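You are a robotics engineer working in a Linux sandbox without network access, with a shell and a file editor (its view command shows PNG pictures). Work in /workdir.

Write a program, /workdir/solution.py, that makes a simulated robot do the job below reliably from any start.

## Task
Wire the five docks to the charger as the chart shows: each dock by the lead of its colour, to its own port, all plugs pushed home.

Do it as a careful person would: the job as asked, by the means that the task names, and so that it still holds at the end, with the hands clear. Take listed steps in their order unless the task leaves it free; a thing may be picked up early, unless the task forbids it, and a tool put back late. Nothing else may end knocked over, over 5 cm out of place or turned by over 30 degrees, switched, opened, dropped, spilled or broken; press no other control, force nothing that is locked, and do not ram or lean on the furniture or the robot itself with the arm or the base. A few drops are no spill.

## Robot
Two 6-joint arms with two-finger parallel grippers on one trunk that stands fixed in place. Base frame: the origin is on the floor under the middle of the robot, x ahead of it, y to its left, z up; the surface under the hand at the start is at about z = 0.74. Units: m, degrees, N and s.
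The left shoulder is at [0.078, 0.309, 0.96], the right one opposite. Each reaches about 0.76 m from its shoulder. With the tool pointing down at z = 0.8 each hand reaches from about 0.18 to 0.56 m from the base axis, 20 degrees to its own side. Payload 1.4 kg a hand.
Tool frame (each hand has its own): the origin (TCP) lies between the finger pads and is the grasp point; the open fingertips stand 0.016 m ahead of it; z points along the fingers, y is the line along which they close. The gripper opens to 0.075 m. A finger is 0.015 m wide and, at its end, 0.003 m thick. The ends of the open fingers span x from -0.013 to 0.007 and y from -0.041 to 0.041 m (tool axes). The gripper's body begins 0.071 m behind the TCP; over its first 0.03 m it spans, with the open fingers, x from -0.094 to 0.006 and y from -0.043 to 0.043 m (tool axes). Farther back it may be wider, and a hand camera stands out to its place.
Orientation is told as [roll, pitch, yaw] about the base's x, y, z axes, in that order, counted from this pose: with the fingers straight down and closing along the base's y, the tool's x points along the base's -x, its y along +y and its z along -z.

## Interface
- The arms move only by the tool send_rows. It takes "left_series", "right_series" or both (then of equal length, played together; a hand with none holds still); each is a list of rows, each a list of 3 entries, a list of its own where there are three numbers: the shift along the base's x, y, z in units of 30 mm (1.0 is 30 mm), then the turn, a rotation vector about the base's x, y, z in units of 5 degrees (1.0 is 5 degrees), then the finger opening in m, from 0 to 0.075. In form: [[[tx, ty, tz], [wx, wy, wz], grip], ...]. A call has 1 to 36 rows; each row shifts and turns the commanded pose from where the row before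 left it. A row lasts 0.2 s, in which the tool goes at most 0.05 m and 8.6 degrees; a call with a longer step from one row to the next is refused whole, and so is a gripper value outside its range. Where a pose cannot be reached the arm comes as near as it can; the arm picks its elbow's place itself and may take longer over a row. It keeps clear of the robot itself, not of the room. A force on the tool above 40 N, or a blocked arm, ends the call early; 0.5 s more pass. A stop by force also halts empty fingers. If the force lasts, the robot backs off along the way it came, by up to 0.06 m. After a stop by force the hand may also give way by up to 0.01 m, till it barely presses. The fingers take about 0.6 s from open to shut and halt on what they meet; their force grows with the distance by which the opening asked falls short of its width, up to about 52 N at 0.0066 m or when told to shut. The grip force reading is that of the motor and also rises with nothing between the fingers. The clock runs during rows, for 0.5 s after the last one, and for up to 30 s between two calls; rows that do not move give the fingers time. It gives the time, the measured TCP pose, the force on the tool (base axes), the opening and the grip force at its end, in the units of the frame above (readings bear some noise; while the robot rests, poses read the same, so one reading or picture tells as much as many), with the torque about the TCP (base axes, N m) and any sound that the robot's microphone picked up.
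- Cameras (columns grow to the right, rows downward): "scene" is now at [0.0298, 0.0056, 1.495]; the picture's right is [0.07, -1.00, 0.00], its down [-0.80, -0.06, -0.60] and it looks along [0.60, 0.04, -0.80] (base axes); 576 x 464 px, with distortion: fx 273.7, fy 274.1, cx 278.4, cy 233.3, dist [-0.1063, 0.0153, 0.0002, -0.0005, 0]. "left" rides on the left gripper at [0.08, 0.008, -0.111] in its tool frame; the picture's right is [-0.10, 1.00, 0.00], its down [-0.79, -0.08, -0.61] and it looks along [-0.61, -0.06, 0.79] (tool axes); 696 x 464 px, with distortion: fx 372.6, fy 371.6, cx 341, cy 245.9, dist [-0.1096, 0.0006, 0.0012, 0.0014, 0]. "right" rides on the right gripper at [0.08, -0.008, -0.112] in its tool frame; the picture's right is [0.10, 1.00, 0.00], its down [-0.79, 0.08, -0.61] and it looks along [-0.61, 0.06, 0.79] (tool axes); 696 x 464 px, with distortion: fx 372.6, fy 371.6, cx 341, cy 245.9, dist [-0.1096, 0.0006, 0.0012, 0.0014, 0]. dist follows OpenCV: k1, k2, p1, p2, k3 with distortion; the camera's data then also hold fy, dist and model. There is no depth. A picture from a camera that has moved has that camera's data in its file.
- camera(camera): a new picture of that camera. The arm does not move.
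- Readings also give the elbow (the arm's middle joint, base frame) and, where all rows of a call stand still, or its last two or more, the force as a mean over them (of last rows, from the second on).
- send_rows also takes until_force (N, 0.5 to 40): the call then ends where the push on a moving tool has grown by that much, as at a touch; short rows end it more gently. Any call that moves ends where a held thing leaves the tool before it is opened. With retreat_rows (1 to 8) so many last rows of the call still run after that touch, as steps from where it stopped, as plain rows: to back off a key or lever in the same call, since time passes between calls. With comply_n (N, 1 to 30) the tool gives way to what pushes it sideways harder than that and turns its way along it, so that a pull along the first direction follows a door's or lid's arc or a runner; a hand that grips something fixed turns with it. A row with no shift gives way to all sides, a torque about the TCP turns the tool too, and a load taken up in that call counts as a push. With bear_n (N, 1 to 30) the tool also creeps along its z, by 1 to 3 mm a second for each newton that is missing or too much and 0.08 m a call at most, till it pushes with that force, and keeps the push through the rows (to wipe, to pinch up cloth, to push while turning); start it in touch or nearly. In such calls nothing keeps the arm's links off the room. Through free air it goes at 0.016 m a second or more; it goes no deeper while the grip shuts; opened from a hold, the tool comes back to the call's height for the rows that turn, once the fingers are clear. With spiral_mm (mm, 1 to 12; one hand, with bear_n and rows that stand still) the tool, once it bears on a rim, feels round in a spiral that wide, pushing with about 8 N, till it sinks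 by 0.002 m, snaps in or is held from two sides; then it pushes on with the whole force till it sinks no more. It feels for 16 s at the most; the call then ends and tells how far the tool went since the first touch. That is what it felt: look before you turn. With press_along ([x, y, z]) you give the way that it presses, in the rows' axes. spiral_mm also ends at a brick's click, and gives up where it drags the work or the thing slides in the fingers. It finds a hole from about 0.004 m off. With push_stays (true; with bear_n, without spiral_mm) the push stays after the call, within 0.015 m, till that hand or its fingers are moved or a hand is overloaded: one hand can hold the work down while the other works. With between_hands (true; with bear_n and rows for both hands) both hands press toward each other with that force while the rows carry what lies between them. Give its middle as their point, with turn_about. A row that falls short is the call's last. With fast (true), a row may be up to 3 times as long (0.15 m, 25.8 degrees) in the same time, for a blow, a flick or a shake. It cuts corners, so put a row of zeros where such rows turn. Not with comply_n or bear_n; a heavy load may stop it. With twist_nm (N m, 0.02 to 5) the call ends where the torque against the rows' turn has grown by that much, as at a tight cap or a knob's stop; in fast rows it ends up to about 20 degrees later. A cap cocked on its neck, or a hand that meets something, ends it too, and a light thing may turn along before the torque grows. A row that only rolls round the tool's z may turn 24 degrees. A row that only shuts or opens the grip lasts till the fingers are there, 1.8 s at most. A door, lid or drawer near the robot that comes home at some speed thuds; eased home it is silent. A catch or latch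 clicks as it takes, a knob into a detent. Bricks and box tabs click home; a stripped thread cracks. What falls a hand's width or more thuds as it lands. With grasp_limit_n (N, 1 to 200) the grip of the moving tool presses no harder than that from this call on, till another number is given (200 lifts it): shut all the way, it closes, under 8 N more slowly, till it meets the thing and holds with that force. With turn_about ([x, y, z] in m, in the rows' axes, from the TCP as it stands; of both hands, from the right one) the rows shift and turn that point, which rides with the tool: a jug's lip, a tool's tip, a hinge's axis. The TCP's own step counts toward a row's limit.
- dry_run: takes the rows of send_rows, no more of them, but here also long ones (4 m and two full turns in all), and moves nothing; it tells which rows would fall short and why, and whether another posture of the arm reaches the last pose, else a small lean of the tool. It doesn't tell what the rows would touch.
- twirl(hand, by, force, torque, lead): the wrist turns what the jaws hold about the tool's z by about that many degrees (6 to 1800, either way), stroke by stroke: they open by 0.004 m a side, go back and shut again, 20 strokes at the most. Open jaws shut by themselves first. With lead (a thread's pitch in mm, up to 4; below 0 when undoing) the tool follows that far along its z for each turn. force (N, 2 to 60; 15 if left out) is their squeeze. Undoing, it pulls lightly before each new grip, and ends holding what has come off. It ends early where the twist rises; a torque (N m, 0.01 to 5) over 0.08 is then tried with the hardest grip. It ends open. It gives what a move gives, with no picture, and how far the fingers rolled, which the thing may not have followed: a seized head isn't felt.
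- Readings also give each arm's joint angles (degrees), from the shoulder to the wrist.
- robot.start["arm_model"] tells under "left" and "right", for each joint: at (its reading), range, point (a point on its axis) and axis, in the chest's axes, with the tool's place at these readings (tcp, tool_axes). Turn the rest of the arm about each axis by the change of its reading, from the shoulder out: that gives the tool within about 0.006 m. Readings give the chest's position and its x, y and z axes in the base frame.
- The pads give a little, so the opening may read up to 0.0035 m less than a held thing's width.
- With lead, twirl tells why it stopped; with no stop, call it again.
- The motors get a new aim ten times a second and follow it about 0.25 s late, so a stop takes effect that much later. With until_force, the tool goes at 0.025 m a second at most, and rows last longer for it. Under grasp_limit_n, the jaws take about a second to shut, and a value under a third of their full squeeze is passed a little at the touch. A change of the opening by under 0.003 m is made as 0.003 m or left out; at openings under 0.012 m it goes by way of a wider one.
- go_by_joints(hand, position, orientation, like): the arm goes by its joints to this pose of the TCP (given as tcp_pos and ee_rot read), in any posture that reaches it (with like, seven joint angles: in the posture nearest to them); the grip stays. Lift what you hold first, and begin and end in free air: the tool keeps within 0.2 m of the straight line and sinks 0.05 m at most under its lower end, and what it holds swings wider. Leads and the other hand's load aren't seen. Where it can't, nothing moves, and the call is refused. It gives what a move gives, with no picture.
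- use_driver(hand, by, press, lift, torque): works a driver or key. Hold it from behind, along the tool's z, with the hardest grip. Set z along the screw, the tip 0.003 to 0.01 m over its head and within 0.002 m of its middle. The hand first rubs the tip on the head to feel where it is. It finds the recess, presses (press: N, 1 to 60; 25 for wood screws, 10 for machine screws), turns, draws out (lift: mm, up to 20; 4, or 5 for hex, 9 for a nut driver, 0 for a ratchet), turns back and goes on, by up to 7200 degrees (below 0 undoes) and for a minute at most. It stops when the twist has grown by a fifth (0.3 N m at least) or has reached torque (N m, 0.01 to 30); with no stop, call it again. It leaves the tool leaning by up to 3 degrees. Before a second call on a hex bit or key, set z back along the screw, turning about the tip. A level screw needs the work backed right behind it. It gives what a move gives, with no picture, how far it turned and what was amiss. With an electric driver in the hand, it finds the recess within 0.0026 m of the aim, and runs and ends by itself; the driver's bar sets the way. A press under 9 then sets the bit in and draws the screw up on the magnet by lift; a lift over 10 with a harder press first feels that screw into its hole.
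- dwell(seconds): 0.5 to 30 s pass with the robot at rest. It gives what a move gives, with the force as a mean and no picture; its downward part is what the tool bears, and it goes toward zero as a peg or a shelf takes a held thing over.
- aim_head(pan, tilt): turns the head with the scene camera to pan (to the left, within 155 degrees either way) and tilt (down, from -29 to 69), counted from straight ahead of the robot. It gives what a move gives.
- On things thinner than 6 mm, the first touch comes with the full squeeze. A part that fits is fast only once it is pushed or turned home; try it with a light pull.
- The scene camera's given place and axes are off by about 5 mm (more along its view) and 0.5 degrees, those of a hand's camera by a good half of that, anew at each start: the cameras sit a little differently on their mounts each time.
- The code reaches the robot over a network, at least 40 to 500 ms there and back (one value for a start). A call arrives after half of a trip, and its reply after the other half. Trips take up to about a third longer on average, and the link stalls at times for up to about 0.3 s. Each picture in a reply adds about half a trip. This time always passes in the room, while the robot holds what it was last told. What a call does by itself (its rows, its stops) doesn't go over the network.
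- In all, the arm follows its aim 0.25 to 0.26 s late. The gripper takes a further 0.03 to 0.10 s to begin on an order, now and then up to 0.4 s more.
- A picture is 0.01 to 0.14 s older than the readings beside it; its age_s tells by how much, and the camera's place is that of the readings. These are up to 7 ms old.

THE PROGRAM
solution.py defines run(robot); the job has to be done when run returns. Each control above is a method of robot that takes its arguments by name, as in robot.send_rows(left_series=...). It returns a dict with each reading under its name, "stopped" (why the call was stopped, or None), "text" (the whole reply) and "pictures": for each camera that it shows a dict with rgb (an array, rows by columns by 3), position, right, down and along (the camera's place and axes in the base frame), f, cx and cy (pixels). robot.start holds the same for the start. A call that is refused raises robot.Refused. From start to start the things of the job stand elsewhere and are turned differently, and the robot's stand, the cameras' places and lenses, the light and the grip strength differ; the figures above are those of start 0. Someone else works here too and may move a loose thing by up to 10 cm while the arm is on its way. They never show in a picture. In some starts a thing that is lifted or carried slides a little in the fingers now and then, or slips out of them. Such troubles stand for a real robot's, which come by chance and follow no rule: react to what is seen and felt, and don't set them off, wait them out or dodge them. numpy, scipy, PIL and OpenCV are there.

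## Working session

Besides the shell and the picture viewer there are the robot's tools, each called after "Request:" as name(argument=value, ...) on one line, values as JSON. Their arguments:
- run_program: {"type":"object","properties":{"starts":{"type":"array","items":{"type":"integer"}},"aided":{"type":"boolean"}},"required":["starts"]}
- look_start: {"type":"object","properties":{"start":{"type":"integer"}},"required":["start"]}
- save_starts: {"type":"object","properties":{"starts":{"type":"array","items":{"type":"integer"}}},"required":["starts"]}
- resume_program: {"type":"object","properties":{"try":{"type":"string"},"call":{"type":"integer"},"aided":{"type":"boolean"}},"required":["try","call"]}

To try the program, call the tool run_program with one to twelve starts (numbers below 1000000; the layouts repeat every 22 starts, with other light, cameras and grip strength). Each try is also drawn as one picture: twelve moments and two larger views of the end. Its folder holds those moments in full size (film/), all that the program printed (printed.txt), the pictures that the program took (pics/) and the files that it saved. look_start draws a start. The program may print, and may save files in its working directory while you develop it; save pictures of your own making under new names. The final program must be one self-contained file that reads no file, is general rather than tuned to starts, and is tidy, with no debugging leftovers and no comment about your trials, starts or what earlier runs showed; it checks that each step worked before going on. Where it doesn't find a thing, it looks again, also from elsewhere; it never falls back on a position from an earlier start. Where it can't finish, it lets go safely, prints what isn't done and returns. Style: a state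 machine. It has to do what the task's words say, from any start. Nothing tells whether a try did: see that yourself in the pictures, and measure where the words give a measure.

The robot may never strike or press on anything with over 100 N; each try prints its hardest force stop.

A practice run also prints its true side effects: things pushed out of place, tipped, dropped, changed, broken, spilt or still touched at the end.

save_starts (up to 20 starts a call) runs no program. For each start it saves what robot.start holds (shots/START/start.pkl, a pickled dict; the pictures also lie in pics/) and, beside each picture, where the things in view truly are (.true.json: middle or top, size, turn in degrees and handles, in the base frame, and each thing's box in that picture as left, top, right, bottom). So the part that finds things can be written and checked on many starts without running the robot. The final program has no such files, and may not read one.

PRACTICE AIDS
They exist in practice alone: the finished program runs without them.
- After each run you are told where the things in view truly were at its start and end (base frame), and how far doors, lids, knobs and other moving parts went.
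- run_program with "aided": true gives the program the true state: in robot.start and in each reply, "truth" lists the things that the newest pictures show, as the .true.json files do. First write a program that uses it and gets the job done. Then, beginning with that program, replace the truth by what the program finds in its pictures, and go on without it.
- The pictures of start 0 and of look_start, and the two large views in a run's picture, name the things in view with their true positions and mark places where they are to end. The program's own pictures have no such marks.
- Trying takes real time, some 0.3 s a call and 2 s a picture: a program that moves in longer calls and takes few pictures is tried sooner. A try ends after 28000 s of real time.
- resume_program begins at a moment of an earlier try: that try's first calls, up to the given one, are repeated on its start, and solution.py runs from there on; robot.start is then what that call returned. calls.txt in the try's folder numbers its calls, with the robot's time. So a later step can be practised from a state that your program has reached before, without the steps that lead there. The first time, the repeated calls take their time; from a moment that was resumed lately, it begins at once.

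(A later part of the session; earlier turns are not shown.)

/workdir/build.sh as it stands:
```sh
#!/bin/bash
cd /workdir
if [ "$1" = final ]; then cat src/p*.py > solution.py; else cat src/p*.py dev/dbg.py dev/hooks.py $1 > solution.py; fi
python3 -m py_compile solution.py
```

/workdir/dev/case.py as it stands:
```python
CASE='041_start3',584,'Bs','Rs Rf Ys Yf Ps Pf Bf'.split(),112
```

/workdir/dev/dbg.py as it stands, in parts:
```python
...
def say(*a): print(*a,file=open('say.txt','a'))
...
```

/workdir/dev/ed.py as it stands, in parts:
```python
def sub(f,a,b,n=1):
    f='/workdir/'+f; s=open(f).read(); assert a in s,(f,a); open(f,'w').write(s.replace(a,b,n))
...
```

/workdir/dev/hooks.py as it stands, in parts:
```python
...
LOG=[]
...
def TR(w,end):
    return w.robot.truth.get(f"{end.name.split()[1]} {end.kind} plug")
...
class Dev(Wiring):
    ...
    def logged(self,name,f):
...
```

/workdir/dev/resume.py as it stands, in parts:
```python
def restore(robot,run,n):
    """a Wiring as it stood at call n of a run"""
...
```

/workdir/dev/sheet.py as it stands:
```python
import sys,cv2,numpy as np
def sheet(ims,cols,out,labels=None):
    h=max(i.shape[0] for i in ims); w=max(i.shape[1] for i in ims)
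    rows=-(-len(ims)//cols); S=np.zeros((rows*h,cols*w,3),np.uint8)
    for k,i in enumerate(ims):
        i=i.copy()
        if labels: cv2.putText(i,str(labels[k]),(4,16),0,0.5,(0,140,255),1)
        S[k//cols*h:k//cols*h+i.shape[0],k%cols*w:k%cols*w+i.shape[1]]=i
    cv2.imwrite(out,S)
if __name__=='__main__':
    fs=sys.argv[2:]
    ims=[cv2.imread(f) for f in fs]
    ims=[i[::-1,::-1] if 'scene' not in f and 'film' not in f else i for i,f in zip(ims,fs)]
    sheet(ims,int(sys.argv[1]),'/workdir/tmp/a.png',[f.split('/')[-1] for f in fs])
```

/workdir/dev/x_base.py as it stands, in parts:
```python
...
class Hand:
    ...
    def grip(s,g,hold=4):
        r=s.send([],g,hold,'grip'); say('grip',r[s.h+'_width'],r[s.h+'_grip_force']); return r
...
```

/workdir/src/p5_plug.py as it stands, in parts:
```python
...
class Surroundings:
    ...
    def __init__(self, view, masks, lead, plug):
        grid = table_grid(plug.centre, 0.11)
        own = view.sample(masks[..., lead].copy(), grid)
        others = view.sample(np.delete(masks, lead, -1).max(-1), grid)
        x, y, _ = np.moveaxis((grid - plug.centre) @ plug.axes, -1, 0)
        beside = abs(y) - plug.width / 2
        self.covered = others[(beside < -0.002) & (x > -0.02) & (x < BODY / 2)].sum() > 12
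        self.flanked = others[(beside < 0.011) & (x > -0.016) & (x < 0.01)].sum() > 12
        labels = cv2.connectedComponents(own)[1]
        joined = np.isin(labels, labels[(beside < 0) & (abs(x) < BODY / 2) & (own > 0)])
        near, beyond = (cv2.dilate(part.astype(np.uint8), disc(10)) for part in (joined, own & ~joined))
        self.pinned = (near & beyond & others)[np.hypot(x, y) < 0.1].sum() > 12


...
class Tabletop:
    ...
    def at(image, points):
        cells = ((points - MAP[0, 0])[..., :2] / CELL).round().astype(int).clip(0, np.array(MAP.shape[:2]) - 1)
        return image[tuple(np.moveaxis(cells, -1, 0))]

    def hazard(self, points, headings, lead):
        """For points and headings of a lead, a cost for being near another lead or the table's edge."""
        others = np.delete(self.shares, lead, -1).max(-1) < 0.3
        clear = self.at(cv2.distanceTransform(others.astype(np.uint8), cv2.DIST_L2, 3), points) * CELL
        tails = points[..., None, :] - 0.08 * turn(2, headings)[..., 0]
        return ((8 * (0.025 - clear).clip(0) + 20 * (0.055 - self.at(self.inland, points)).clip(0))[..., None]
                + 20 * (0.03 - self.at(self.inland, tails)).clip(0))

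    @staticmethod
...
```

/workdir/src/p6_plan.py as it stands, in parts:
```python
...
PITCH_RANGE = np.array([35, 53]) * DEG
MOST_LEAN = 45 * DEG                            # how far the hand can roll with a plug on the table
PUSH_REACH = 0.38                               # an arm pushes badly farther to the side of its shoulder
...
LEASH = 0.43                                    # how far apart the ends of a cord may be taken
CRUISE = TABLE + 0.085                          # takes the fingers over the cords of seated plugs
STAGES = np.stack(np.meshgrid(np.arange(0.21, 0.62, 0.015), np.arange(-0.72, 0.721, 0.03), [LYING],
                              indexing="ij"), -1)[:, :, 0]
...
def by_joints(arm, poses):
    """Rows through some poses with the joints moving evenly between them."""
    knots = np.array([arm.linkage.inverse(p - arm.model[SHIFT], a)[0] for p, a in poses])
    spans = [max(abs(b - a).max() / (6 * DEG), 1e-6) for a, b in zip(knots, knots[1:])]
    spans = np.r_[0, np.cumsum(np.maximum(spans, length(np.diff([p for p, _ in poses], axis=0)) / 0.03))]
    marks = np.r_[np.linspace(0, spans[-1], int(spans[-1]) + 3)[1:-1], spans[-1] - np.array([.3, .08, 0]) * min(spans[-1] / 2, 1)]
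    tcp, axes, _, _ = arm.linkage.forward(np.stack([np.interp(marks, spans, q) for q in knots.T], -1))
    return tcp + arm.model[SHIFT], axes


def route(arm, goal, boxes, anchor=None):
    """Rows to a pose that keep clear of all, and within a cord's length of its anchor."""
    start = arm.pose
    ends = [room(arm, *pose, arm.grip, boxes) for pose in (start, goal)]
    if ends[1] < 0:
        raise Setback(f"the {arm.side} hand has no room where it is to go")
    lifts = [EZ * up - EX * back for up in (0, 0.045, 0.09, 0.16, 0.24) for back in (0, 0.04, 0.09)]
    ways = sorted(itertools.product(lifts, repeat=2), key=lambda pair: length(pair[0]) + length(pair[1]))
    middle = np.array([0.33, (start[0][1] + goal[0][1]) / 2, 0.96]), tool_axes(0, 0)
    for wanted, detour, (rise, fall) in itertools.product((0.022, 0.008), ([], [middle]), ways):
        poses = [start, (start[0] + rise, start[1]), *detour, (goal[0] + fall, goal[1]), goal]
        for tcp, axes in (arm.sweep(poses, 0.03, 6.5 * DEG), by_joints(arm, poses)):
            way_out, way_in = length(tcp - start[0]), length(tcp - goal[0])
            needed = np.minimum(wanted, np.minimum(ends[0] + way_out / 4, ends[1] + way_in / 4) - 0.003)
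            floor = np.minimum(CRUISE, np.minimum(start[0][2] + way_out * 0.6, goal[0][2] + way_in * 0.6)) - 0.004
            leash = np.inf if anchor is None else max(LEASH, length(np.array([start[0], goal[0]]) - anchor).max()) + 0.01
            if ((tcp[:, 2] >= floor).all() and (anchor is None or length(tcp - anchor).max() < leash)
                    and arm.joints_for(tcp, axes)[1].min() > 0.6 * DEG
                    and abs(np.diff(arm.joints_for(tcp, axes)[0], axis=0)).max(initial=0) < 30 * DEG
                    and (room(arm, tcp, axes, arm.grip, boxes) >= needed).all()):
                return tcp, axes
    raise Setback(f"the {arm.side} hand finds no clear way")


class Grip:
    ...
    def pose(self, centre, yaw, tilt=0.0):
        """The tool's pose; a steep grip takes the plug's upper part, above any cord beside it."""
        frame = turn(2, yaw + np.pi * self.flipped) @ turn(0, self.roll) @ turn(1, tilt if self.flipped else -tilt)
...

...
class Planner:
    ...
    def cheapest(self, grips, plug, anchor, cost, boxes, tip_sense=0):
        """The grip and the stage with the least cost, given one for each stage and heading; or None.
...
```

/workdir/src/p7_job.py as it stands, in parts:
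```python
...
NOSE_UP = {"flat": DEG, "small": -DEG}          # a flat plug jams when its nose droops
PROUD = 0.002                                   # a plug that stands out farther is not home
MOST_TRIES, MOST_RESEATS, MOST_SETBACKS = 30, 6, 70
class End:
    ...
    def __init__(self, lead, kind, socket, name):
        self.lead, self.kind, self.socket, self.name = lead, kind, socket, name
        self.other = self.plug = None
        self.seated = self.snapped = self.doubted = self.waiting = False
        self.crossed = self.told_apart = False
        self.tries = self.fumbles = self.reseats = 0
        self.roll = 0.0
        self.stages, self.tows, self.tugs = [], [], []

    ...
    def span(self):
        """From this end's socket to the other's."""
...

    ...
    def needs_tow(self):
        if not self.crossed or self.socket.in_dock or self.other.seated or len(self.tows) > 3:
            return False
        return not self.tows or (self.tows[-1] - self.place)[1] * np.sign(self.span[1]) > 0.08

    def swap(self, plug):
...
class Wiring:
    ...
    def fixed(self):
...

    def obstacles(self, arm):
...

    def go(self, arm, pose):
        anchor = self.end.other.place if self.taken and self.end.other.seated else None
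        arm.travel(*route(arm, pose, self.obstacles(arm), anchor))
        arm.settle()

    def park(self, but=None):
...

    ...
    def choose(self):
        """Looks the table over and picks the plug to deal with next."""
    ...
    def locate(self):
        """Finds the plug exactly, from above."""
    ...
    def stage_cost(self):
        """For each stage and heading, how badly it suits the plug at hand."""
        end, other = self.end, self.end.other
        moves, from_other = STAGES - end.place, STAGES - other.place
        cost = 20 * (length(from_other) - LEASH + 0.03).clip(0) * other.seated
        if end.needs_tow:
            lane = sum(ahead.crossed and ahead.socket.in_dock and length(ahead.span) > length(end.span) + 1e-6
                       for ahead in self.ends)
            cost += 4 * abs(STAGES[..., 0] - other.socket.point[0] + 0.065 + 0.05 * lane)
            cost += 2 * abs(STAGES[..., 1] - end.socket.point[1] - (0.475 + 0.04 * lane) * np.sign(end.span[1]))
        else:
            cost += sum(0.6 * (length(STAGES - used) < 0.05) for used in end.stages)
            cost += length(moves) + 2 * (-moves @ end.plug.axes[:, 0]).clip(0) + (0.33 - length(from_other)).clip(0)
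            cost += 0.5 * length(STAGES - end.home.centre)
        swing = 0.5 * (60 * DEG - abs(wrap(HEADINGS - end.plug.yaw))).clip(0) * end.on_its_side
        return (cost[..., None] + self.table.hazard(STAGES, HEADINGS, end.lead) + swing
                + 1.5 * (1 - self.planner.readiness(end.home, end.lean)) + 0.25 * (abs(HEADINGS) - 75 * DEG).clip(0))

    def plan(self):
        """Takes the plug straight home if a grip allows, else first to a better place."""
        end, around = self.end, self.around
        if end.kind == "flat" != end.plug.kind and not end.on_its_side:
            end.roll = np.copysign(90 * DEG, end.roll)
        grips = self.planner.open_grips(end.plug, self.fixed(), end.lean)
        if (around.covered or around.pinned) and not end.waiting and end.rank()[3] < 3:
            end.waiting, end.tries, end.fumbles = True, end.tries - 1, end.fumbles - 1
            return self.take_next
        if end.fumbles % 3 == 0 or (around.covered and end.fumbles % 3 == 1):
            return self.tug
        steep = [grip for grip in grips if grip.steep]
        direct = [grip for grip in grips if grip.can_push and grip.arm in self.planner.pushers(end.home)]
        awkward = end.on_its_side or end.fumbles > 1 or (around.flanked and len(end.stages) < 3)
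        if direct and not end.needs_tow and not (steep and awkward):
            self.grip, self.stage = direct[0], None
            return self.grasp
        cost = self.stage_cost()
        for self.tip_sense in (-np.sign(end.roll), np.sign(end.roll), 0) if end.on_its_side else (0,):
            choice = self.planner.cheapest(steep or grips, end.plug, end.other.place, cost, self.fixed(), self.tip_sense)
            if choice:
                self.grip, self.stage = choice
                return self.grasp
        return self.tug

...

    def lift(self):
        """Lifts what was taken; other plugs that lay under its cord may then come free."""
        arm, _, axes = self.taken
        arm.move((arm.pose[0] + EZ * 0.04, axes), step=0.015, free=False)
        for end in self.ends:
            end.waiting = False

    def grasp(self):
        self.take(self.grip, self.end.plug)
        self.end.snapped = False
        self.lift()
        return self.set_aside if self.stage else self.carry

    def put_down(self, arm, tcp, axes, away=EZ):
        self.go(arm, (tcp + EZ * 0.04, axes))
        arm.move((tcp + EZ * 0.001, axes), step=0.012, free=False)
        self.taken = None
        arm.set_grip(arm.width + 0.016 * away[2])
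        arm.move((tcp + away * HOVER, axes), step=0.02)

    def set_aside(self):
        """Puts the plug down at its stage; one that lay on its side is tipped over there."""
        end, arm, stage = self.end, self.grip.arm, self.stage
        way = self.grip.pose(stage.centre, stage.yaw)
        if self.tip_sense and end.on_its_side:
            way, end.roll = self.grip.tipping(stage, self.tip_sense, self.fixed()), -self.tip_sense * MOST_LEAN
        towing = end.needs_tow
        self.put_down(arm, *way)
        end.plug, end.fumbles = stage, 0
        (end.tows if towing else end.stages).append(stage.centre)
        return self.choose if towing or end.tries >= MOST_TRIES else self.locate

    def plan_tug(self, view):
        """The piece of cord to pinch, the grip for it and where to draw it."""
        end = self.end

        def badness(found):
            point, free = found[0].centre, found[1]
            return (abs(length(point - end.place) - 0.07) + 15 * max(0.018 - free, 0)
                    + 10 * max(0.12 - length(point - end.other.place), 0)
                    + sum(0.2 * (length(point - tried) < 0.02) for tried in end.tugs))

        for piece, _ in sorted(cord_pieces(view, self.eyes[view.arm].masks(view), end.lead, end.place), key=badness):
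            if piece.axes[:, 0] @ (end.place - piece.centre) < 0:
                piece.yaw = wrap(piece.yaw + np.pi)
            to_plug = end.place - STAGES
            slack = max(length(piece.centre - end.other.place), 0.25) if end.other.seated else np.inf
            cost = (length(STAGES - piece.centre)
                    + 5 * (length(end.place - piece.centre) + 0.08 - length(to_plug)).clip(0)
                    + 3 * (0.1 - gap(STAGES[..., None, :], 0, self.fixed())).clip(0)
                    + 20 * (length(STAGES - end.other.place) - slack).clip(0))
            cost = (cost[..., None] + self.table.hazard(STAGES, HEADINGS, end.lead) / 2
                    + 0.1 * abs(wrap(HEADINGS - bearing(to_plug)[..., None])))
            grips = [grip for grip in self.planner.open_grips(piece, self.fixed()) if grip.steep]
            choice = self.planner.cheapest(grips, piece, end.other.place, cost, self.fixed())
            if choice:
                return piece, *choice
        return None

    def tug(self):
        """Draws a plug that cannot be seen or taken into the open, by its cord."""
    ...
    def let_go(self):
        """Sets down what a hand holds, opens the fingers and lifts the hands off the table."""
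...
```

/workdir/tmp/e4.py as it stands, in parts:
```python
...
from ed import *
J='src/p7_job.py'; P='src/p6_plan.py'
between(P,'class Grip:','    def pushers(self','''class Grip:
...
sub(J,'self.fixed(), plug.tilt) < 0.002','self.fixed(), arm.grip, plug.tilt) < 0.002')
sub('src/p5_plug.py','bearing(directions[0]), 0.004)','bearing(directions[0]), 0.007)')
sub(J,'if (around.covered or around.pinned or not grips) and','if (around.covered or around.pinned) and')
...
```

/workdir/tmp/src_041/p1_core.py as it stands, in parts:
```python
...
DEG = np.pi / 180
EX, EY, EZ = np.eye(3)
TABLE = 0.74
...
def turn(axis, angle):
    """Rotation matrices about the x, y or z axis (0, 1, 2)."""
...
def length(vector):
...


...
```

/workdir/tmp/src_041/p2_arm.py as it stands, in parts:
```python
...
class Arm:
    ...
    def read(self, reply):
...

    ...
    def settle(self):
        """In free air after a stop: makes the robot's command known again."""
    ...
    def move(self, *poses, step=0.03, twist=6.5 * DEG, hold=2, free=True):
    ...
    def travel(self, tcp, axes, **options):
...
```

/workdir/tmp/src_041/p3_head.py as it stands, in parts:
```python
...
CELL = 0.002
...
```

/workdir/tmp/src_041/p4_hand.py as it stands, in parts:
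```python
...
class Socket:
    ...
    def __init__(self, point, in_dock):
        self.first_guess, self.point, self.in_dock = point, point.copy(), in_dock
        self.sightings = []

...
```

View /workdir/tmp/a.png

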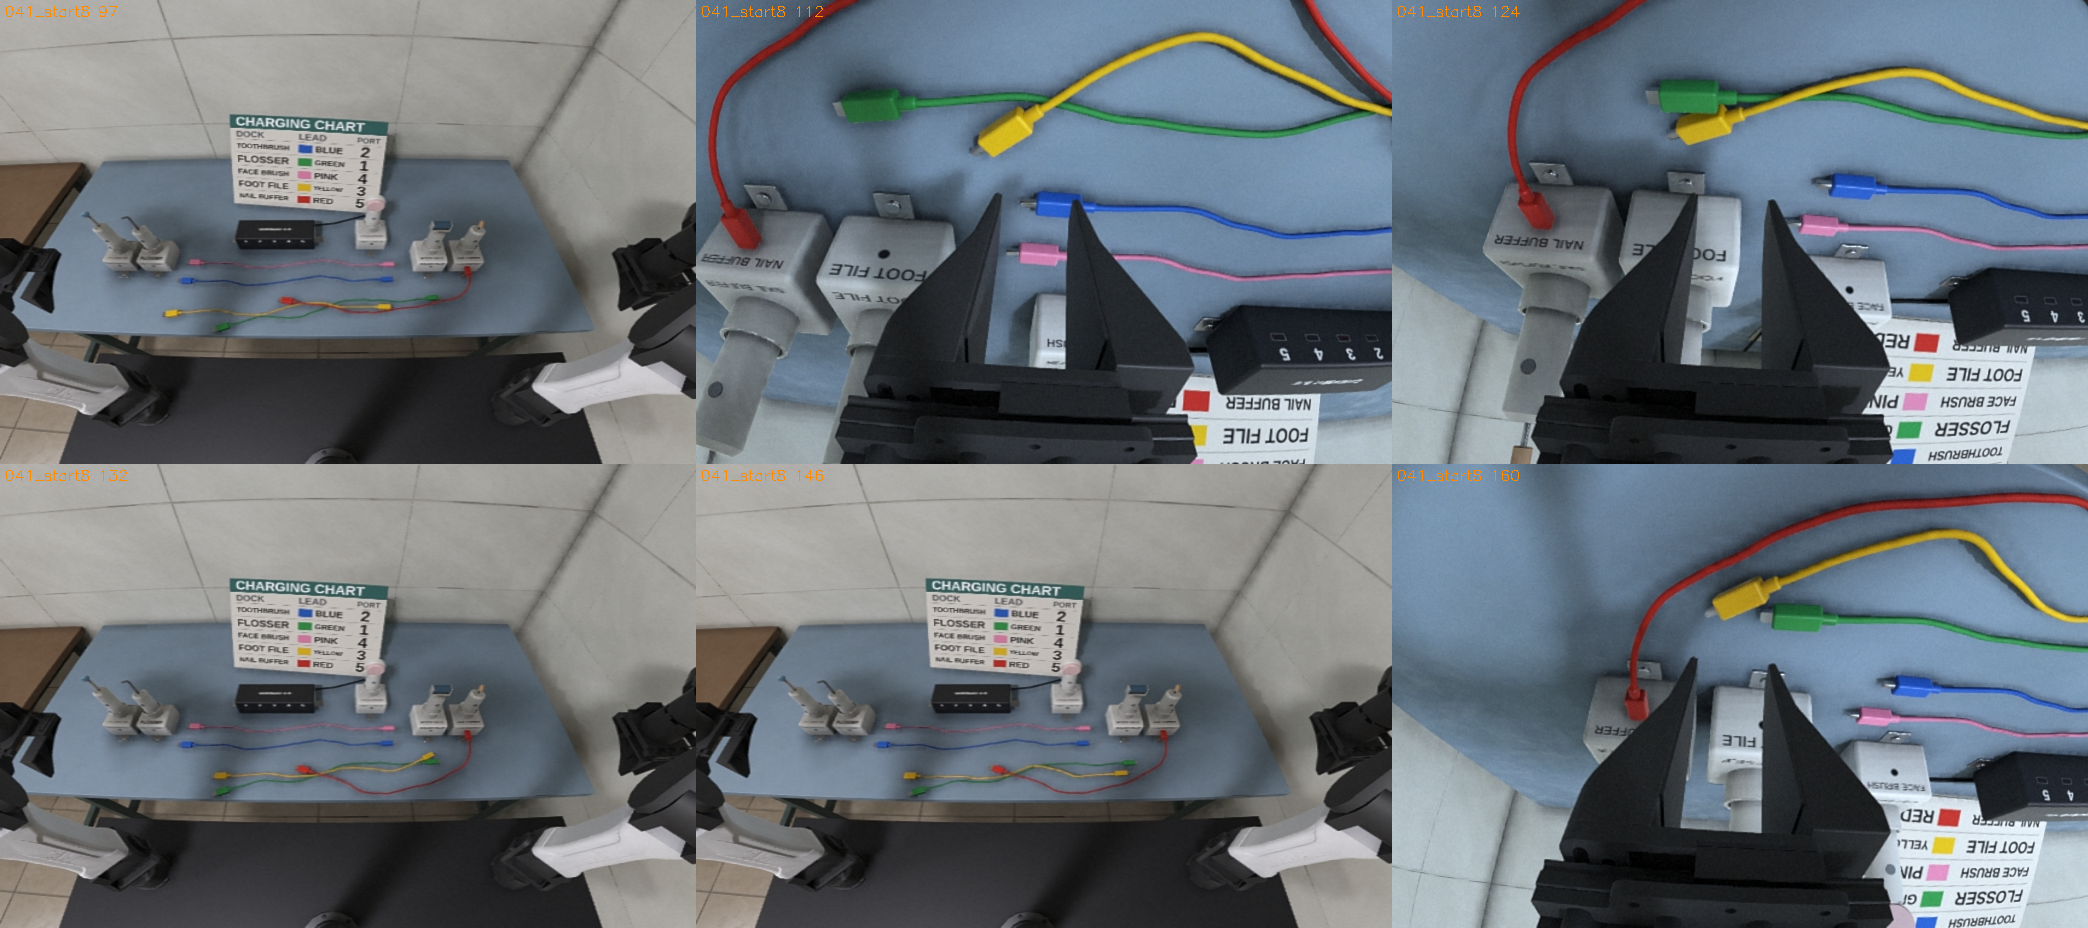

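```bash
cd /workdir && cp -r src tmp/src_048 && cat > tmp/e.py <<'EOF'
exec(open('/workdir/dev/ed.py').read())
sub('src/p6_plan.py',"MOST_LEAN = 45 * DEG ","MOST_LEAN = 38 * DEG ")
sub('src/p6_plan.py',"def route(arm, goal, boxes, anchor=None):","def route(arm, goal, boxes, anchor=None, cruise=CRUISE):")
sub('src/p6_plan.py',"floor = np.minimum(CRUISE, ","floor = np.minimum(cruise, ")
sub('src/p5_plug.py','''        clear = self.at(cv2.distanceTransform(others.astype(np.uint8), cv2.DIST_L2, 3), points) * CELL
        tails = points[..., None, :] - 0.08 * turn(2, headings)[..., 0]
        return ((8 * (0.025 - clear).clip(0) + 20 * (0.055 - self.at(self.inland, points)).clip(0))[..., None]
                + 20 * (0.03 - self.at(self.inland, tails)).clip(0))
''','''        clear = cv2.distanceTransform(others.astype(np.uint8), cv2.DIST_L2, 3) * CELL
        middles, rears, tails = (points[..., None, :] - back * turn(2, headings)[..., 0] for back in (0, 0.015, 0.08))
        return (5 * (0.035 - self.at(clear, middles)).clip(0) + 5 * (0.025 - self.at(clear, rears)).clip(0)
                + 20 * (0.055 - self.at(self.inland, middles)).clip(0)
                + 20 * (0.03 - self.at(self.inland, tails)).clip(0))
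''')
f='src/p7_job.py'
sub(f,"""        self.tries = self.fumbles = self.reseats = 0
        self.roll = 0.0
        self.stages, self.tows, self.tugs = [], [], []""","""        self.tries = self.fumbles = self.reseats = self.tows = 0
        self.roll = 0.0
        self.stages, self.tugs = [], []""")
sub(f,"""        if not self.crossed or self.socket.in_dock or self.other.seated or len(self.tows) > 3:
            return False
        return not self.tows or (self.tows[-1] - self.place)[1] * np.sign(self.span[1]) > 0.08
""","""        return (self.crossed and not self.socket.in_dock and not self.other.seated and self.tows < 4
                and (self.place - self.socket.point)[1] * np.sign(self.span[1]) < TOW - 0.08)
""")
sub(f,"(0.475 + 0.04 * lane)","(TOW + 0.04 * lane)")
sub(f,"PROUD = 0.002 ","TOW = 0.475                                     # how far past its port a crossed lead's plug is drawn\nPROUD = 0.002 ")
sub(f,"""        (end.tows if towing else end.stages).append(stage.centre)
""","""        end.tows += towing
        end.stages += [stage.centre] * (not towing)
""")
sub(f,"""    def go(self, arm, pose):
        anchor = self.end.other.place if self.taken and self.end.other.seated else None
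        arm.travel(*route(arm, pose, self.obstacles(arm), anchor))
""","""    def go(self, arm, pose, cruise=CRUISE):
        anchor = self.end.other.place if self.taken and self.end.other.seated else None
        arm.travel(*route(arm, pose, self.obstacles(arm), anchor, cruise))
""")
sub(f,'''    def lift(self):
        """Lifts what was taken; other plugs that lay under its cord may then come free."""
        arm, _, axes = self.taken
        arm.move((arm.pose[0] + EZ * 0.04, axes), step=0.015, free=False)''','''    def lift(self, height=0.04):
        """Lifts what was taken; other plugs that lay under its cord may then come free."""
        arm, _, axes = self.taken
        arm.move((arm.pose[0] + EZ * height, axes), step=0.015, free=False)''')
sub(f,'''    def put_down(self, arm, tcp, axes, away=EZ):
        self.go(arm, (tcp + EZ * 0.04, axes))
''','''    def put_down(self, arm, tcp, axes, away=EZ, low=False):
        self.go(arm, (tcp + EZ * (SKIM if low else 0.04), axes), TABLE if low else CRUISE)
''')
sub(f,'''        self.lift()
        self.put_down(arm, *grip.pose(stage.centre, stage.yaw))
''','''        self.lift(SKIM)
        self.put_down(arm, *grip.pose(stage.centre, stage.yaw), low=True)
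''')
sub(f,"PROUD = 0.002 ","SKIM = 0.015                                    # a cord that is pushed back from higher up kinks and twists\nPROUD = 0.002 ")
sub(f,"""            cost = (length(STAGES - piece.centre)
""","""            pushed_back = (length(piece.centre - end.other.place) - length(STAGES - end.other.place)).clip(0)
            cost = (length(STAGES - piece.centre) + SIDEWAYS * pushed_back * (not end.other.seated)
""")
sub(f,"PROUD = 0.002 ","SIDEWAYS = 0.0\nPROUD = 0.002 ")
EOF
python3 tmp/e.py && cat > dev/x9.py <<'EOF'

def run(robot):
    global SIDEWAYS
    RUN,N,NAME,SEAT,SIDEWAYS=CASE
    w=restore(robot,RUN,N)
    for a in w.arms: a.settle()
    for k in SEAT: w.by[k].seated=True
    w.head_pose=None; e=w.by[NAME]
    def H(tag):
        w.park(); w.choose(); w.end=e; o=[]
        for x in (e,e.other):
            t=TR(w,x); o.append((t['centre'],t['yaw'],t['tilt']-90,round((t['foot_top_z'][1]-t['foot_top_z'][0])*1e3)))
        say('##',tag,w.robot.n,*o)
    H('start')
    for k in range(3):
        try:
            w.end=e; w.locate(); say('  ',[k for k,v in w.around.__dict__.items() if v]); w.end=e; w.tug()
        except Setback as s: say('  ',s); w.let_go()
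        H(k)
    pickle.dump(dict(log=LOG,models={a.side:a.model for a in w.arms},start=w.D['start'],eyes=w.D['eyes']),open('log.pkl','wb'))
EOF
echo "CASE='041_start8',131,'Ys','Rs'.split(),0.0" > dev/case.py; ./build.sh "dev/resume.py dev/x9.py dev/case.py"; sed -n 128,134p runs/041_start8/calls.txt | cut -c1-150;  sed -n 350,356p runs/041_start3/calls.txt | cut -c1-150
```

```text
128 255.9 s send_rows
129 257.7 s send_rows
130 259.5 s send_rows
131 263.5 s send_rows
132 263.5 s camera
133 268.2 s send_rows
134 268.2 s camera
350 850.1 s send_rows
351 851.6 s send_rows
352 853.9 s send_rows
353 859.3 s send_rows
354 859.5 s camera
355 866.2 s send_rows
356 866.4 s camera
```

Request:
resume_program(try="041_start8", call=131, aided=true)

```text
start 8: the program ran to its end; ended at 369 s after 48 calls; force stops 0; side effects: none; picture: runs/049_start8/film.png
truly, at the start (base frame, m): blue lead middle [0.406, 0.111, 0.742]; blue flat plug middle [0.403, 0.357, 0.745], turned 1.0 degrees; blue small plug middle [0.409, -0.135, 0.745], turned -179.0 degrees; green lead middle [0.32, 0.006, 0.742]; green flat plug middle [0.265, 0.243, 0.745], turned 23.0 degrees; green small plug middle [0.35, -0.236, 0.745], turned -172.0 degrees; pink lead middle [0.462, 0.104, 0.742]; pink flat plug middle [0.465, 0.35, 0.745], turned -1.0 degrees; pink small plug middle [0.459, -0.142, 0.745], turned 179.0 degrees; yellow lead middle [0.319, 0.126, 0.743]; yellow flat plug middle [0.301, 0.368, 0.745], turned 11.0 degrees; yellow small plug middle [0.324, -0.118, 0.745], turned -180.0 degrees; red lead middle [0.362, 0.105, 0.742]; red flat plug middle [0.364, 0.351, 0.745], turned 0.0 degrees; red small plug middle [0.361, -0.14, 0.745], turned 180.0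 degrees; cordless foot file middle [0.483, -0.24, 0.86], turned -90.0 degrees
truly, at the end (base frame, m): blue lead middle [0.407, 0.111, 0.742]; blue flat plug middle [0.403, 0.357, 0.745], turned 1.0 degrees; blue small plug middle [0.409, -0.135, 0.745], turned -179.0 degrees; green lead middle [0.321, 0.006, 0.742]; green flat plug middle [0.265, 0.244, 0.745], turned 20.0 degrees; green small plug middle [0.348, -0.236, 0.745], turned -179.0 degrees; pink lead middle [0.462, 0.104, 0.742]; pink flat plug middle [0.465, 0.35, 0.745], turned -1.0 degrees; pink small plug middle [0.459, -0.142, 0.745], turned 179.0 degrees; yellow lead middle [0.335, 0.099, 0.744]; yellow flat plug middle [0.305, 0.285, 0.745], turned -12.0 degrees; yellow small plug middle [0.326, -0.063, 0.746], turned 142.0 degrees; red lead middle [0.327, -0.138, 0.749]; red flat plug middle [0.325, 0.106, 0.746], turned -5.0 degrees; red small plug middle [0.419, -0.329, 0.774], turned -92.0 degrees; cordless toothbrush middle [0.483, 0.53, 0.883], turned -90.0 degrees
```

```bash
cd /workdir && cat runs/049_start8/say.txt | cut -c1-200; ls runs/049_start8/pics | head -30; cat > tmp/heads.py <<'EOF'
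# heads.py COLS RUN...: all head pictures of runs, cropped
import sys,glob,cv2,numpy as np,os
exec(open('/workdir/dev/data.py').read())
ims=[];lab=[]
for run in sys.argv[2:]:
  for p in sorted(glob.glob(f'/workdir/runs/{run}/pics/*scene.png')):
    ims.append(cv2.resize(cv2.imread(p)[200:350,30:560],None,fx=1.8,fy=1.8,interpolation=cv2.INTER_CUBIC)); lab.append(run+' '+os.path.basename(p)[:3])
sheet(ims,int(sys.argv[1]),'/workdir/tmp/a.png',lab)
EOF
python3 tmp/heads.py 2 049_start8
```

```text
## start 135 ([0.367, -0.229, 0.746], -149.0, -4, 15) ([0.308, 0.254, 0.745], 5.0, 0, 11)
   ['flanked']
    piece [ 0.328 -0.136] right 0 to [ 0.315 -0.06 ]
    land [-2.7  0.2  0.8] 
## 0 149 ([0.364, -0.188, 0.746], -169.0, -2, 12) ([0.305, 0.284, 0.745], -14.0, 0, 11)
   []
    piece [ 0.359 -0.137] right 0 to [ 0.315 -0.06 ]
    land [-3.2 -1.7  3.6] fixed
## 1 164 ([0.315, -0.143, 0.745], 165.0, 0, 11) ([0.305, 0.285, 0.745], -13.0, 0, 11)
   ['flanked']
    piece [ 0.334 -0.088] right 0 to [0.345 0.   ]
    land [-1.9 -1.4  1. ] fixed
## 2 179 ([0.326, -0.063, 0.746], 142.0, -2, 12) ([0.305, 0.285, 0.745], -12.0, 0, 11)
167_scene.json
167_scene.png
169_right.json
169_right.png
171_right.json
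171_right.png
183_scene.json
183_scene.png
185_right.json
185_right.png
187_right.json
187_right.png
199_scene.json
199_scene.png
201_right.json
201_right.png
203_right.json
203_right.png
215_scene.json
215_scene.png
```

View /workdir/tmp/a.png

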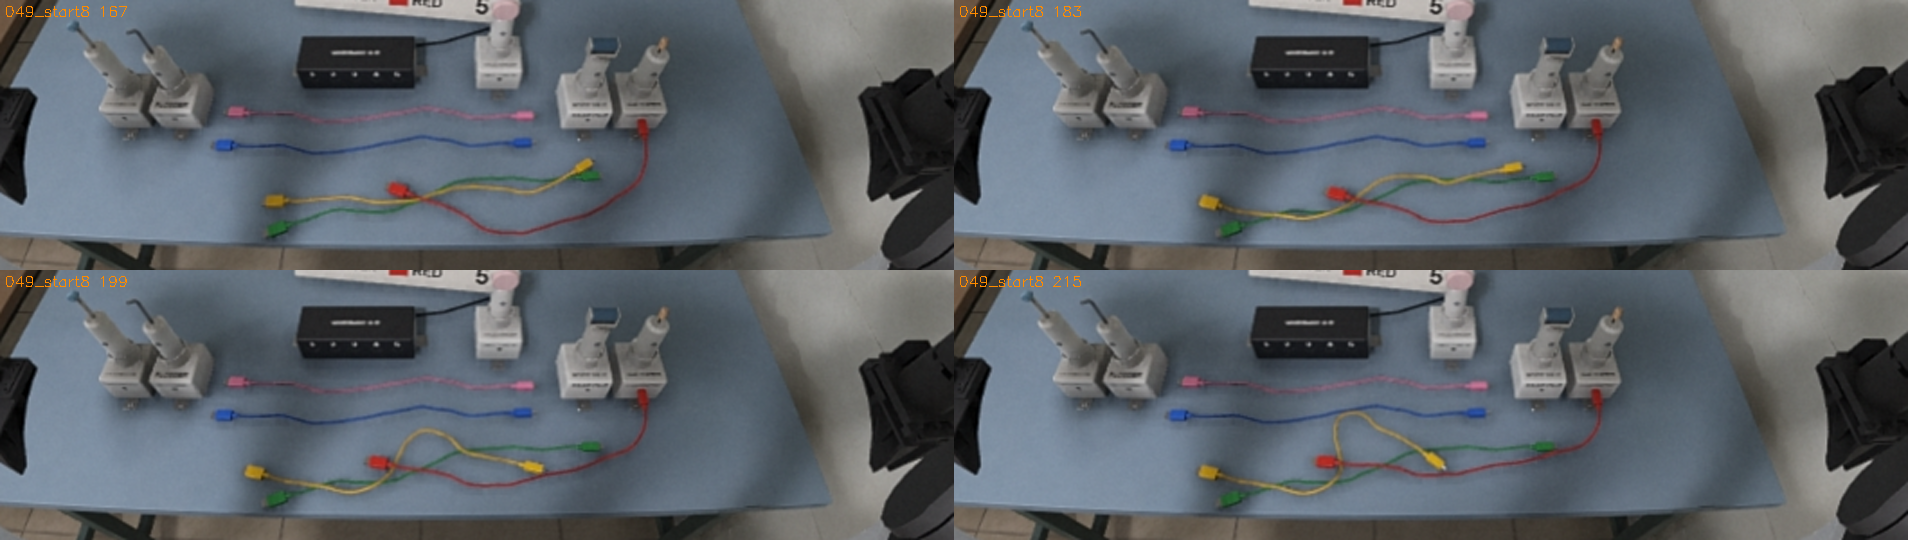

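```bash
cd /workdir && cat > dev/x9.py <<'EOF'

def run(robot):
    global SIDEWAYS
    RUN,N,NAME,SEAT,SIDEWAYS,TUGS=CASE
    w=restore(robot,RUN,N)
    for a in w.arms: a.settle()
    for k in SEAT: w.by[k].seated=True
    w.head_pose=None; e=w.by[NAME]
    def H(tag):
        w.park(); w.choose(); w.end=e; o=[]
        for x in (e,e.other):
            t=TR(w,x); o.append((t['centre'],t['yaw'],t['tilt']-90,round((t['foot_top_z'][1]-t['foot_top_z'][0])*1e3)))
        say('##',tag,w.robot.n,*o)
    H('start')
    for k in range(TUGS):
        try:
            w.end=e; w.locate(); say('  ',[k for k,v in w.around.__dict__.items() if v]); w.end=e; w.tug()
        except Setback as s: say('  ',s); w.let_go()
        H(k)
    for name in 'choose locate search plan grasp set_aside tug carry align push release recover finish inspect reseat'.split():
        setattr(w,name,w.logged(name,getattr(w,name)))
    for x in w.ends:
        if x is not e: x.tries=MOST_TRIES
    state=w.choose
    while state and not e.seated and e.tries<12:
        try: state=state()
        except w.troubles: state=w.recover
    pickle.dump(dict(log=LOG,models={a.side:a.model for a in w.arms},start=w.D['start'],eyes=w.D['eyes']),open('log.pkl','wb'))
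EOF
echo "CASE='041_start8',131,'Ys','Rs'.split(),0.0,2" > dev/case.py; ./build.sh "dev/resume.py dev/x9.py dev/case.py"
```

```text
(no output)
```

Request:
resume_program(try="041_start8", call=131, aided=true)

```text
start 8: the program ran to its end; ended at 525 s after 118 calls; force stops 0; side effects: none; picture: runs/050_start8/film.png
truly, at the start (base frame, m): blue lead middle [0.406, 0.111, 0.742]; blue flat plug middle [0.403, 0.357, 0.745], turned 1.0 degrees; blue small plug middle [0.409, -0.135, 0.745], turned -179.0 degrees; green lead middle [0.32, 0.006, 0.742]; green flat plug middle [0.265, 0.243, 0.745], turned 23.0 degrees; green small plug middle [0.35, -0.236, 0.745], turned -172.0 degrees; pink lead middle [0.462, 0.104, 0.742]; pink flat plug middle [0.465, 0.35, 0.745], turned -1.0 degrees; pink small plug middle [0.459, -0.142, 0.745], turned 179.0 degrees; yellow lead middle [0.319, 0.126, 0.743]; yellow flat plug middle [0.301, 0.368, 0.745], turned 11.0 degrees; yellow small plug middle [0.324, -0.118, 0.745], turned -180.0 degrees; red lead middle [0.362, 0.105, 0.742]; red flat plug middle [0.364, 0.351, 0.745], turned 0.0 degrees; red small plug middle [0.361, -0.14, 0.745], turned 180.0 degrees; cordless foot file middle [0.483, -0.24, 0.86], turned -90.0 degrees
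truly, at the end (base frame, m): blue lead middle [0.407, 0.111, 0.742]; blue flat plug middle [0.403, 0.357, 0.745], turned 1.0 degrees; blue small plug middle [0.409, -0.135, 0.745], turned -180.0 degrees; green lead middle [0.316, 0.003, 0.742]; green flat plug middle [0.265, 0.244, 0.745], turned 16.0 degrees; green small plug middle [0.349, -0.24, 0.745], turned -174.0 degrees; pink lead middle [0.462, 0.104, 0.742]; pink flat plug middle [0.465, 0.35, 0.745], turned -1.0 degrees; pink small plug middle [0.459, -0.142, 0.745], turned 179.0 degrees; yellow lead middle [0.327, -0.065, 0.75]; yellow flat plug middle [0.303, 0.175, 0.745], turned 4.0 degrees; yellow small plug middle [0.421, -0.24, 0.775], turned -90.0 degrees; red lead middle [0.304, -0.159, 0.749]; red flat plug middle [0.328, 0.07, 0.747], turned -22.0 degrees; red small plug middle [0.419, -0.329, 0.774], turned -91.0 degrees; cordless foot file middle [0.483, -0.24, 0.86], turned -90.0 degrees
the yellow lead's dock plug is home
```

```bash
cd /workdir && python3 dev/brief.py 050_start8 | cut -c1-600; echo "CASE='041_start3',353,'Bs','Rs Rf Ys Yf Ps Pf'.split(),0.0,1" > dev/case.py; ./build.sh "dev/resume.py dev/x9.py dev/case.py"
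```

```text
 ## start 135 ([0.367, -0.229, 0.746], -149.0, -4, 15) ([0.308, 0.254, 0.745], 5.0, 0, 11) ['flanked'] piece [0.328 -0.136] right 0 to [0.315 -0.06] ## 0 149 ([0.362, -0.184, 0.746], -169.0, -2, 12) ([0.305, 0.287, 0.745], -14.0, 0, 11) [] piece [0.36 -0.141] right 0 to [0.33 -0.06] land [-2.5 -0.7 3.2] fixed ## 1 164 ([0.33, -0.146, 0.745], 169.0, 0, 11) ([0.305, 0.288, 0.745], -14.0, 0, 11)
Ys #165 at [0.333 -0.144] yaw -101 w 12.5 FLANKED grip right -12 flip stage [0.36 -0.15] -30 low 0.01 0.0118
Ys #177 at [0.366 -0.166] yaw -46 w 12.2 ttilt -1 FLANKED grip right 28 stage [0.375 -0.21] -30 low 0.01 0.0118
Ys #189 at [0.372 -0.214] yaw -47 w 12.2 ttilt -3 h14 FLANKED grip right 28 stage [0.375 -0.27] -30 !! SETBACK something is in the fingers' way at Ys low 0.01 0.0252 recover#196
Ys #199 at [0.371 -0.215] yaw -47 w 12.2 ttilt -3 h14 FLANKED tug#201 piece [0.324 -0.16] right 0 to [0.33 -0.06]
Ys #213 at [0.358 -0.146] yaw -105 w 12.3 FLANKED grip left 28 stage [0.36 -0.09] -15 low 0.02 0.0118
Ys #226 at [0.372 -0.115] yaw -9 w 13.0 ttilt -2 grip right 43 low 0.04 0.0118 align#237 [-0.1 1.1] [-0 0.2] push *snap STOP r14 r the arm was blocked 
```

Request:
resume_program(try="041_start3", call=353, aided=true)

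```text
start 3: the program ran to its end; ended at 1054 s after 69 calls; force stops 0; side effects: none; picture: runs/051_start3/film.png
truly, at the start (base frame, m): blue lead middle [0.387, 0.136, 0.742]; blue flat plug middle [0.378, 0.382, 0.745], turned 2.0 degrees; blue small plug middle [0.394, -0.11, 0.745], turned -178.0 degrees; green lead middle [0.294, -0.012, 0.742]; green flat plug middle [0.288, 0.234, 0.745], turned 2.0 degrees; green small plug middle [0.301, -0.256, 0.745], turned -178.0 degrees; pink lead middle [0.442, 0.018, 0.742]; pink flat plug middle [0.457, 0.264, 0.745], turned -3.0 degrees; pink small plug middle [0.427, -0.227, 0.745], turned 177.0 degrees; yellow lead middle [0.363, 0.132, 0.745]; yellow flat plug middle [0.33, 0.368, 0.745], turned 6.0 degrees; yellow small plug middle [0.336, -0.096, 0.746], turned 162.0 degrees; red lead middle [0.361, -0.041, 0.742]; red flat plug middle [0.361, 0.197, 0.745], turned -3.0 degrees; red small plug middle [0.375, -0.28, 0.745], turned -178.0 degrees; cordless flosser middle [0.483, 0.39, 0.881], turned -90.0 degrees
truly, at the end (base frame, m): blue lead middle [0.315, 0.369, 0.748]; blue flat plug middle [0.389, 0.389, 0.745], turned -75.0 degrees; blue small plug middle [0.421, 0.48, 0.773], turned -90.0 degrees; green lead middle [0.269, 0.359, 0.742]; green flat plug middle [0.307, 0.6, 0.745], turned -3.0 degrees; green small plug middle [0.284, 0.118, 0.745], turned -162.0 degrees; pink lead middle [0.381, -0.033, 0.753]; pink flat plug middle [0.501, 0.059, 0.774], turned -91.0 degrees; pink small plug middle [0.501, -0.15, 0.774], turned -90.0 degrees; yellow lead middle [0.401, -0.079, 0.76]; yellow flat plug middle [0.501, 0.094, 0.775], turned -88.0 degrees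; yellow small plug middle [0.421, -0.291, 0.774], turned -88.0 degrees; red lead middle [0.401, -0.174, 0.761]; red flat plug middle [0.501, 0.023, 0.774], turned -89.0 degrees; red small plug middle [0.42, -0.38, 0.774], turned -92.0 degrees; cordless toothbrush middle [0.483, 0.48, 0.883], turned -90.0 degrees
the blue lead's dock plug is home
```

```bash
cd /workdir && python3 dev/brief.py 051_start3 | cut -c1-600
```

```text
 ## start 357 ([0.395, -0.112, 0.745], 171.0, 0, 11) ([0.375, 0.341, 0.745], -22.0, 0, 11) ['covered', 'flanked'] piece [0.405 -0.041] left 0 to [0.375 0.09] ## 0 373 ([0.392, -0.052, 0.745], 177.0, 0, 11) ([0.379, 0.365, 0.745], -51.0, 0, 11)
Bs #374 at [0.395 -0.053] yaw -93 w 12.1 COVERED FLANKED PINNED tug#376 piece [0.392 0.088] left 0 to [0.39 0.18]
Bs #390 at [0.396 0.038] yaw -83 w 12.4 COVERED FLANKED PINNED tug#392 piece [0.389 0.111] left 0 to [0.39 0.21]
Bs #404 at [0.417 0.086] yaw -95 w 12.0 grip left 43 low 0.04 0.0121 align#414 [0.3 -0.3] push *snap 
```

```bash
cd /workdir && cat > tmp/e.py <<'EOF'
exec(open('/workdir/dev/ed.py').read())
f='src/p7_job.py'
sub(f,"SIDEWAYS = 0.0\n","")
sub(f,"""            pushed_back = (length(piece.centre - end.other.place) - length(STAGES - end.other.place)).clip(0)
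            cost = (length(STAGES - piece.centre) + SIDEWAYS * pushed_back * (not end.other.seated)
""","""            cost = (length(STAGES - piece.centre)
""")
sub('src/p5_plug.py',"(x > -0.016) & (x < 0.01)","(x > -0.013) & (x < 0.009)")
EOF
python3 tmp/e.py; ./build.sh final; awk 'length>120{print FILENAME":"FNR": "length}' src/*.py; python3 -m pyflakes solution.py 2>&1 | head; python3 - <<'EOF'
import re
s=open('/workdir/solution.py').read()
names=set(re.findall(r'def (\w+)',s))|set(re.findall(r'^([A-Z_]+)\b',s,re.M))|set(re.findall(r'self\.(\w+)',s))
for n in sorted(names):
    if len(re.findall(r'\b'+n+r'\b',s))<2: print('once',n)
EOF
wc solution.py
```

```text
src/p6_plan.py:84: 130
src/p6_plan.py:104: 121
src/p7_job.py:361: 121
python3.13: No module named pyflakes
once first_guess
  2081  12863 104393 solution.py
```

```bash
cd /workdir && cat > tmp/e.py <<'EOF'
exec(open('/workdir/dev/ed.py').read())
sub('src/p4_hand.py',"self.first_guess, self.point, self.in_dock = point, point.copy(), in_dock","self.point, self.in_dock = point.copy(), in_dock")
f='src/p6_plan.py'
sub(f,"""    marks = np.r_[np.linspace(0, spans[-1], int(spans[-1]) + 3)[1:-1], spans[-1] - np.array([.3, .08, 0]) * min(spans[-1] / 2, 1)]
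""","""    total = spans[-1]
    marks = np.r_[np.linspace(0, total, int(total) + 3)[1:-1], total - np.array([.3, .08, 0]) * min(total / 2, 1)]
""")
sub(f,"""            leash = np.inf if anchor is None else max(LEASH, length(np.array([start[0], goal[0]]) - anchor).max()) + 0.01
            if ((tcp[:, 2] >= floor).all() and (anchor is None or length(tcp - anchor).max() < leash)
""","""            taut = anchor is not None and length(tcp - anchor).max() > 0.01 + max(
                LEASH, length(start[0] - anchor), length(goal[0] - anchor))
            if ((tcp[:, 2] >= floor).all() and not taut
""")
sub('src/p7_job.py',"""        cost = self.stage_cost()
        for self.tip_sense in (-np.sign(end.roll), np.sign(end.roll), 0) if end.on_its_side else (0,):
            choice = self.planner.cheapest(steep or grips, end.plug, end.other.place, cost, self.fixed(), self.tip_sense)
            if choice:
                self.grip, self.stage = choice
                return self.grasp
""","""        cost = self.stage_cost()
        for sense in (-np.sign(end.roll), np.sign(end.roll), 0) if end.on_its_side else (0,):
            choice = self.planner.cheapest(steep or grips, end.plug, end.other.place, cost, self.fixed(), sense)
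            if choice:
                (self.grip, self.stage), self.tip_sense = choice, sense
                return self.grasp
""")
EOF
python3 tmp/e.py; grep -n first_guess dev/*.py | head -3; ./build.sh; cp -r src tmp/src_052
```

```text
(no output)
```

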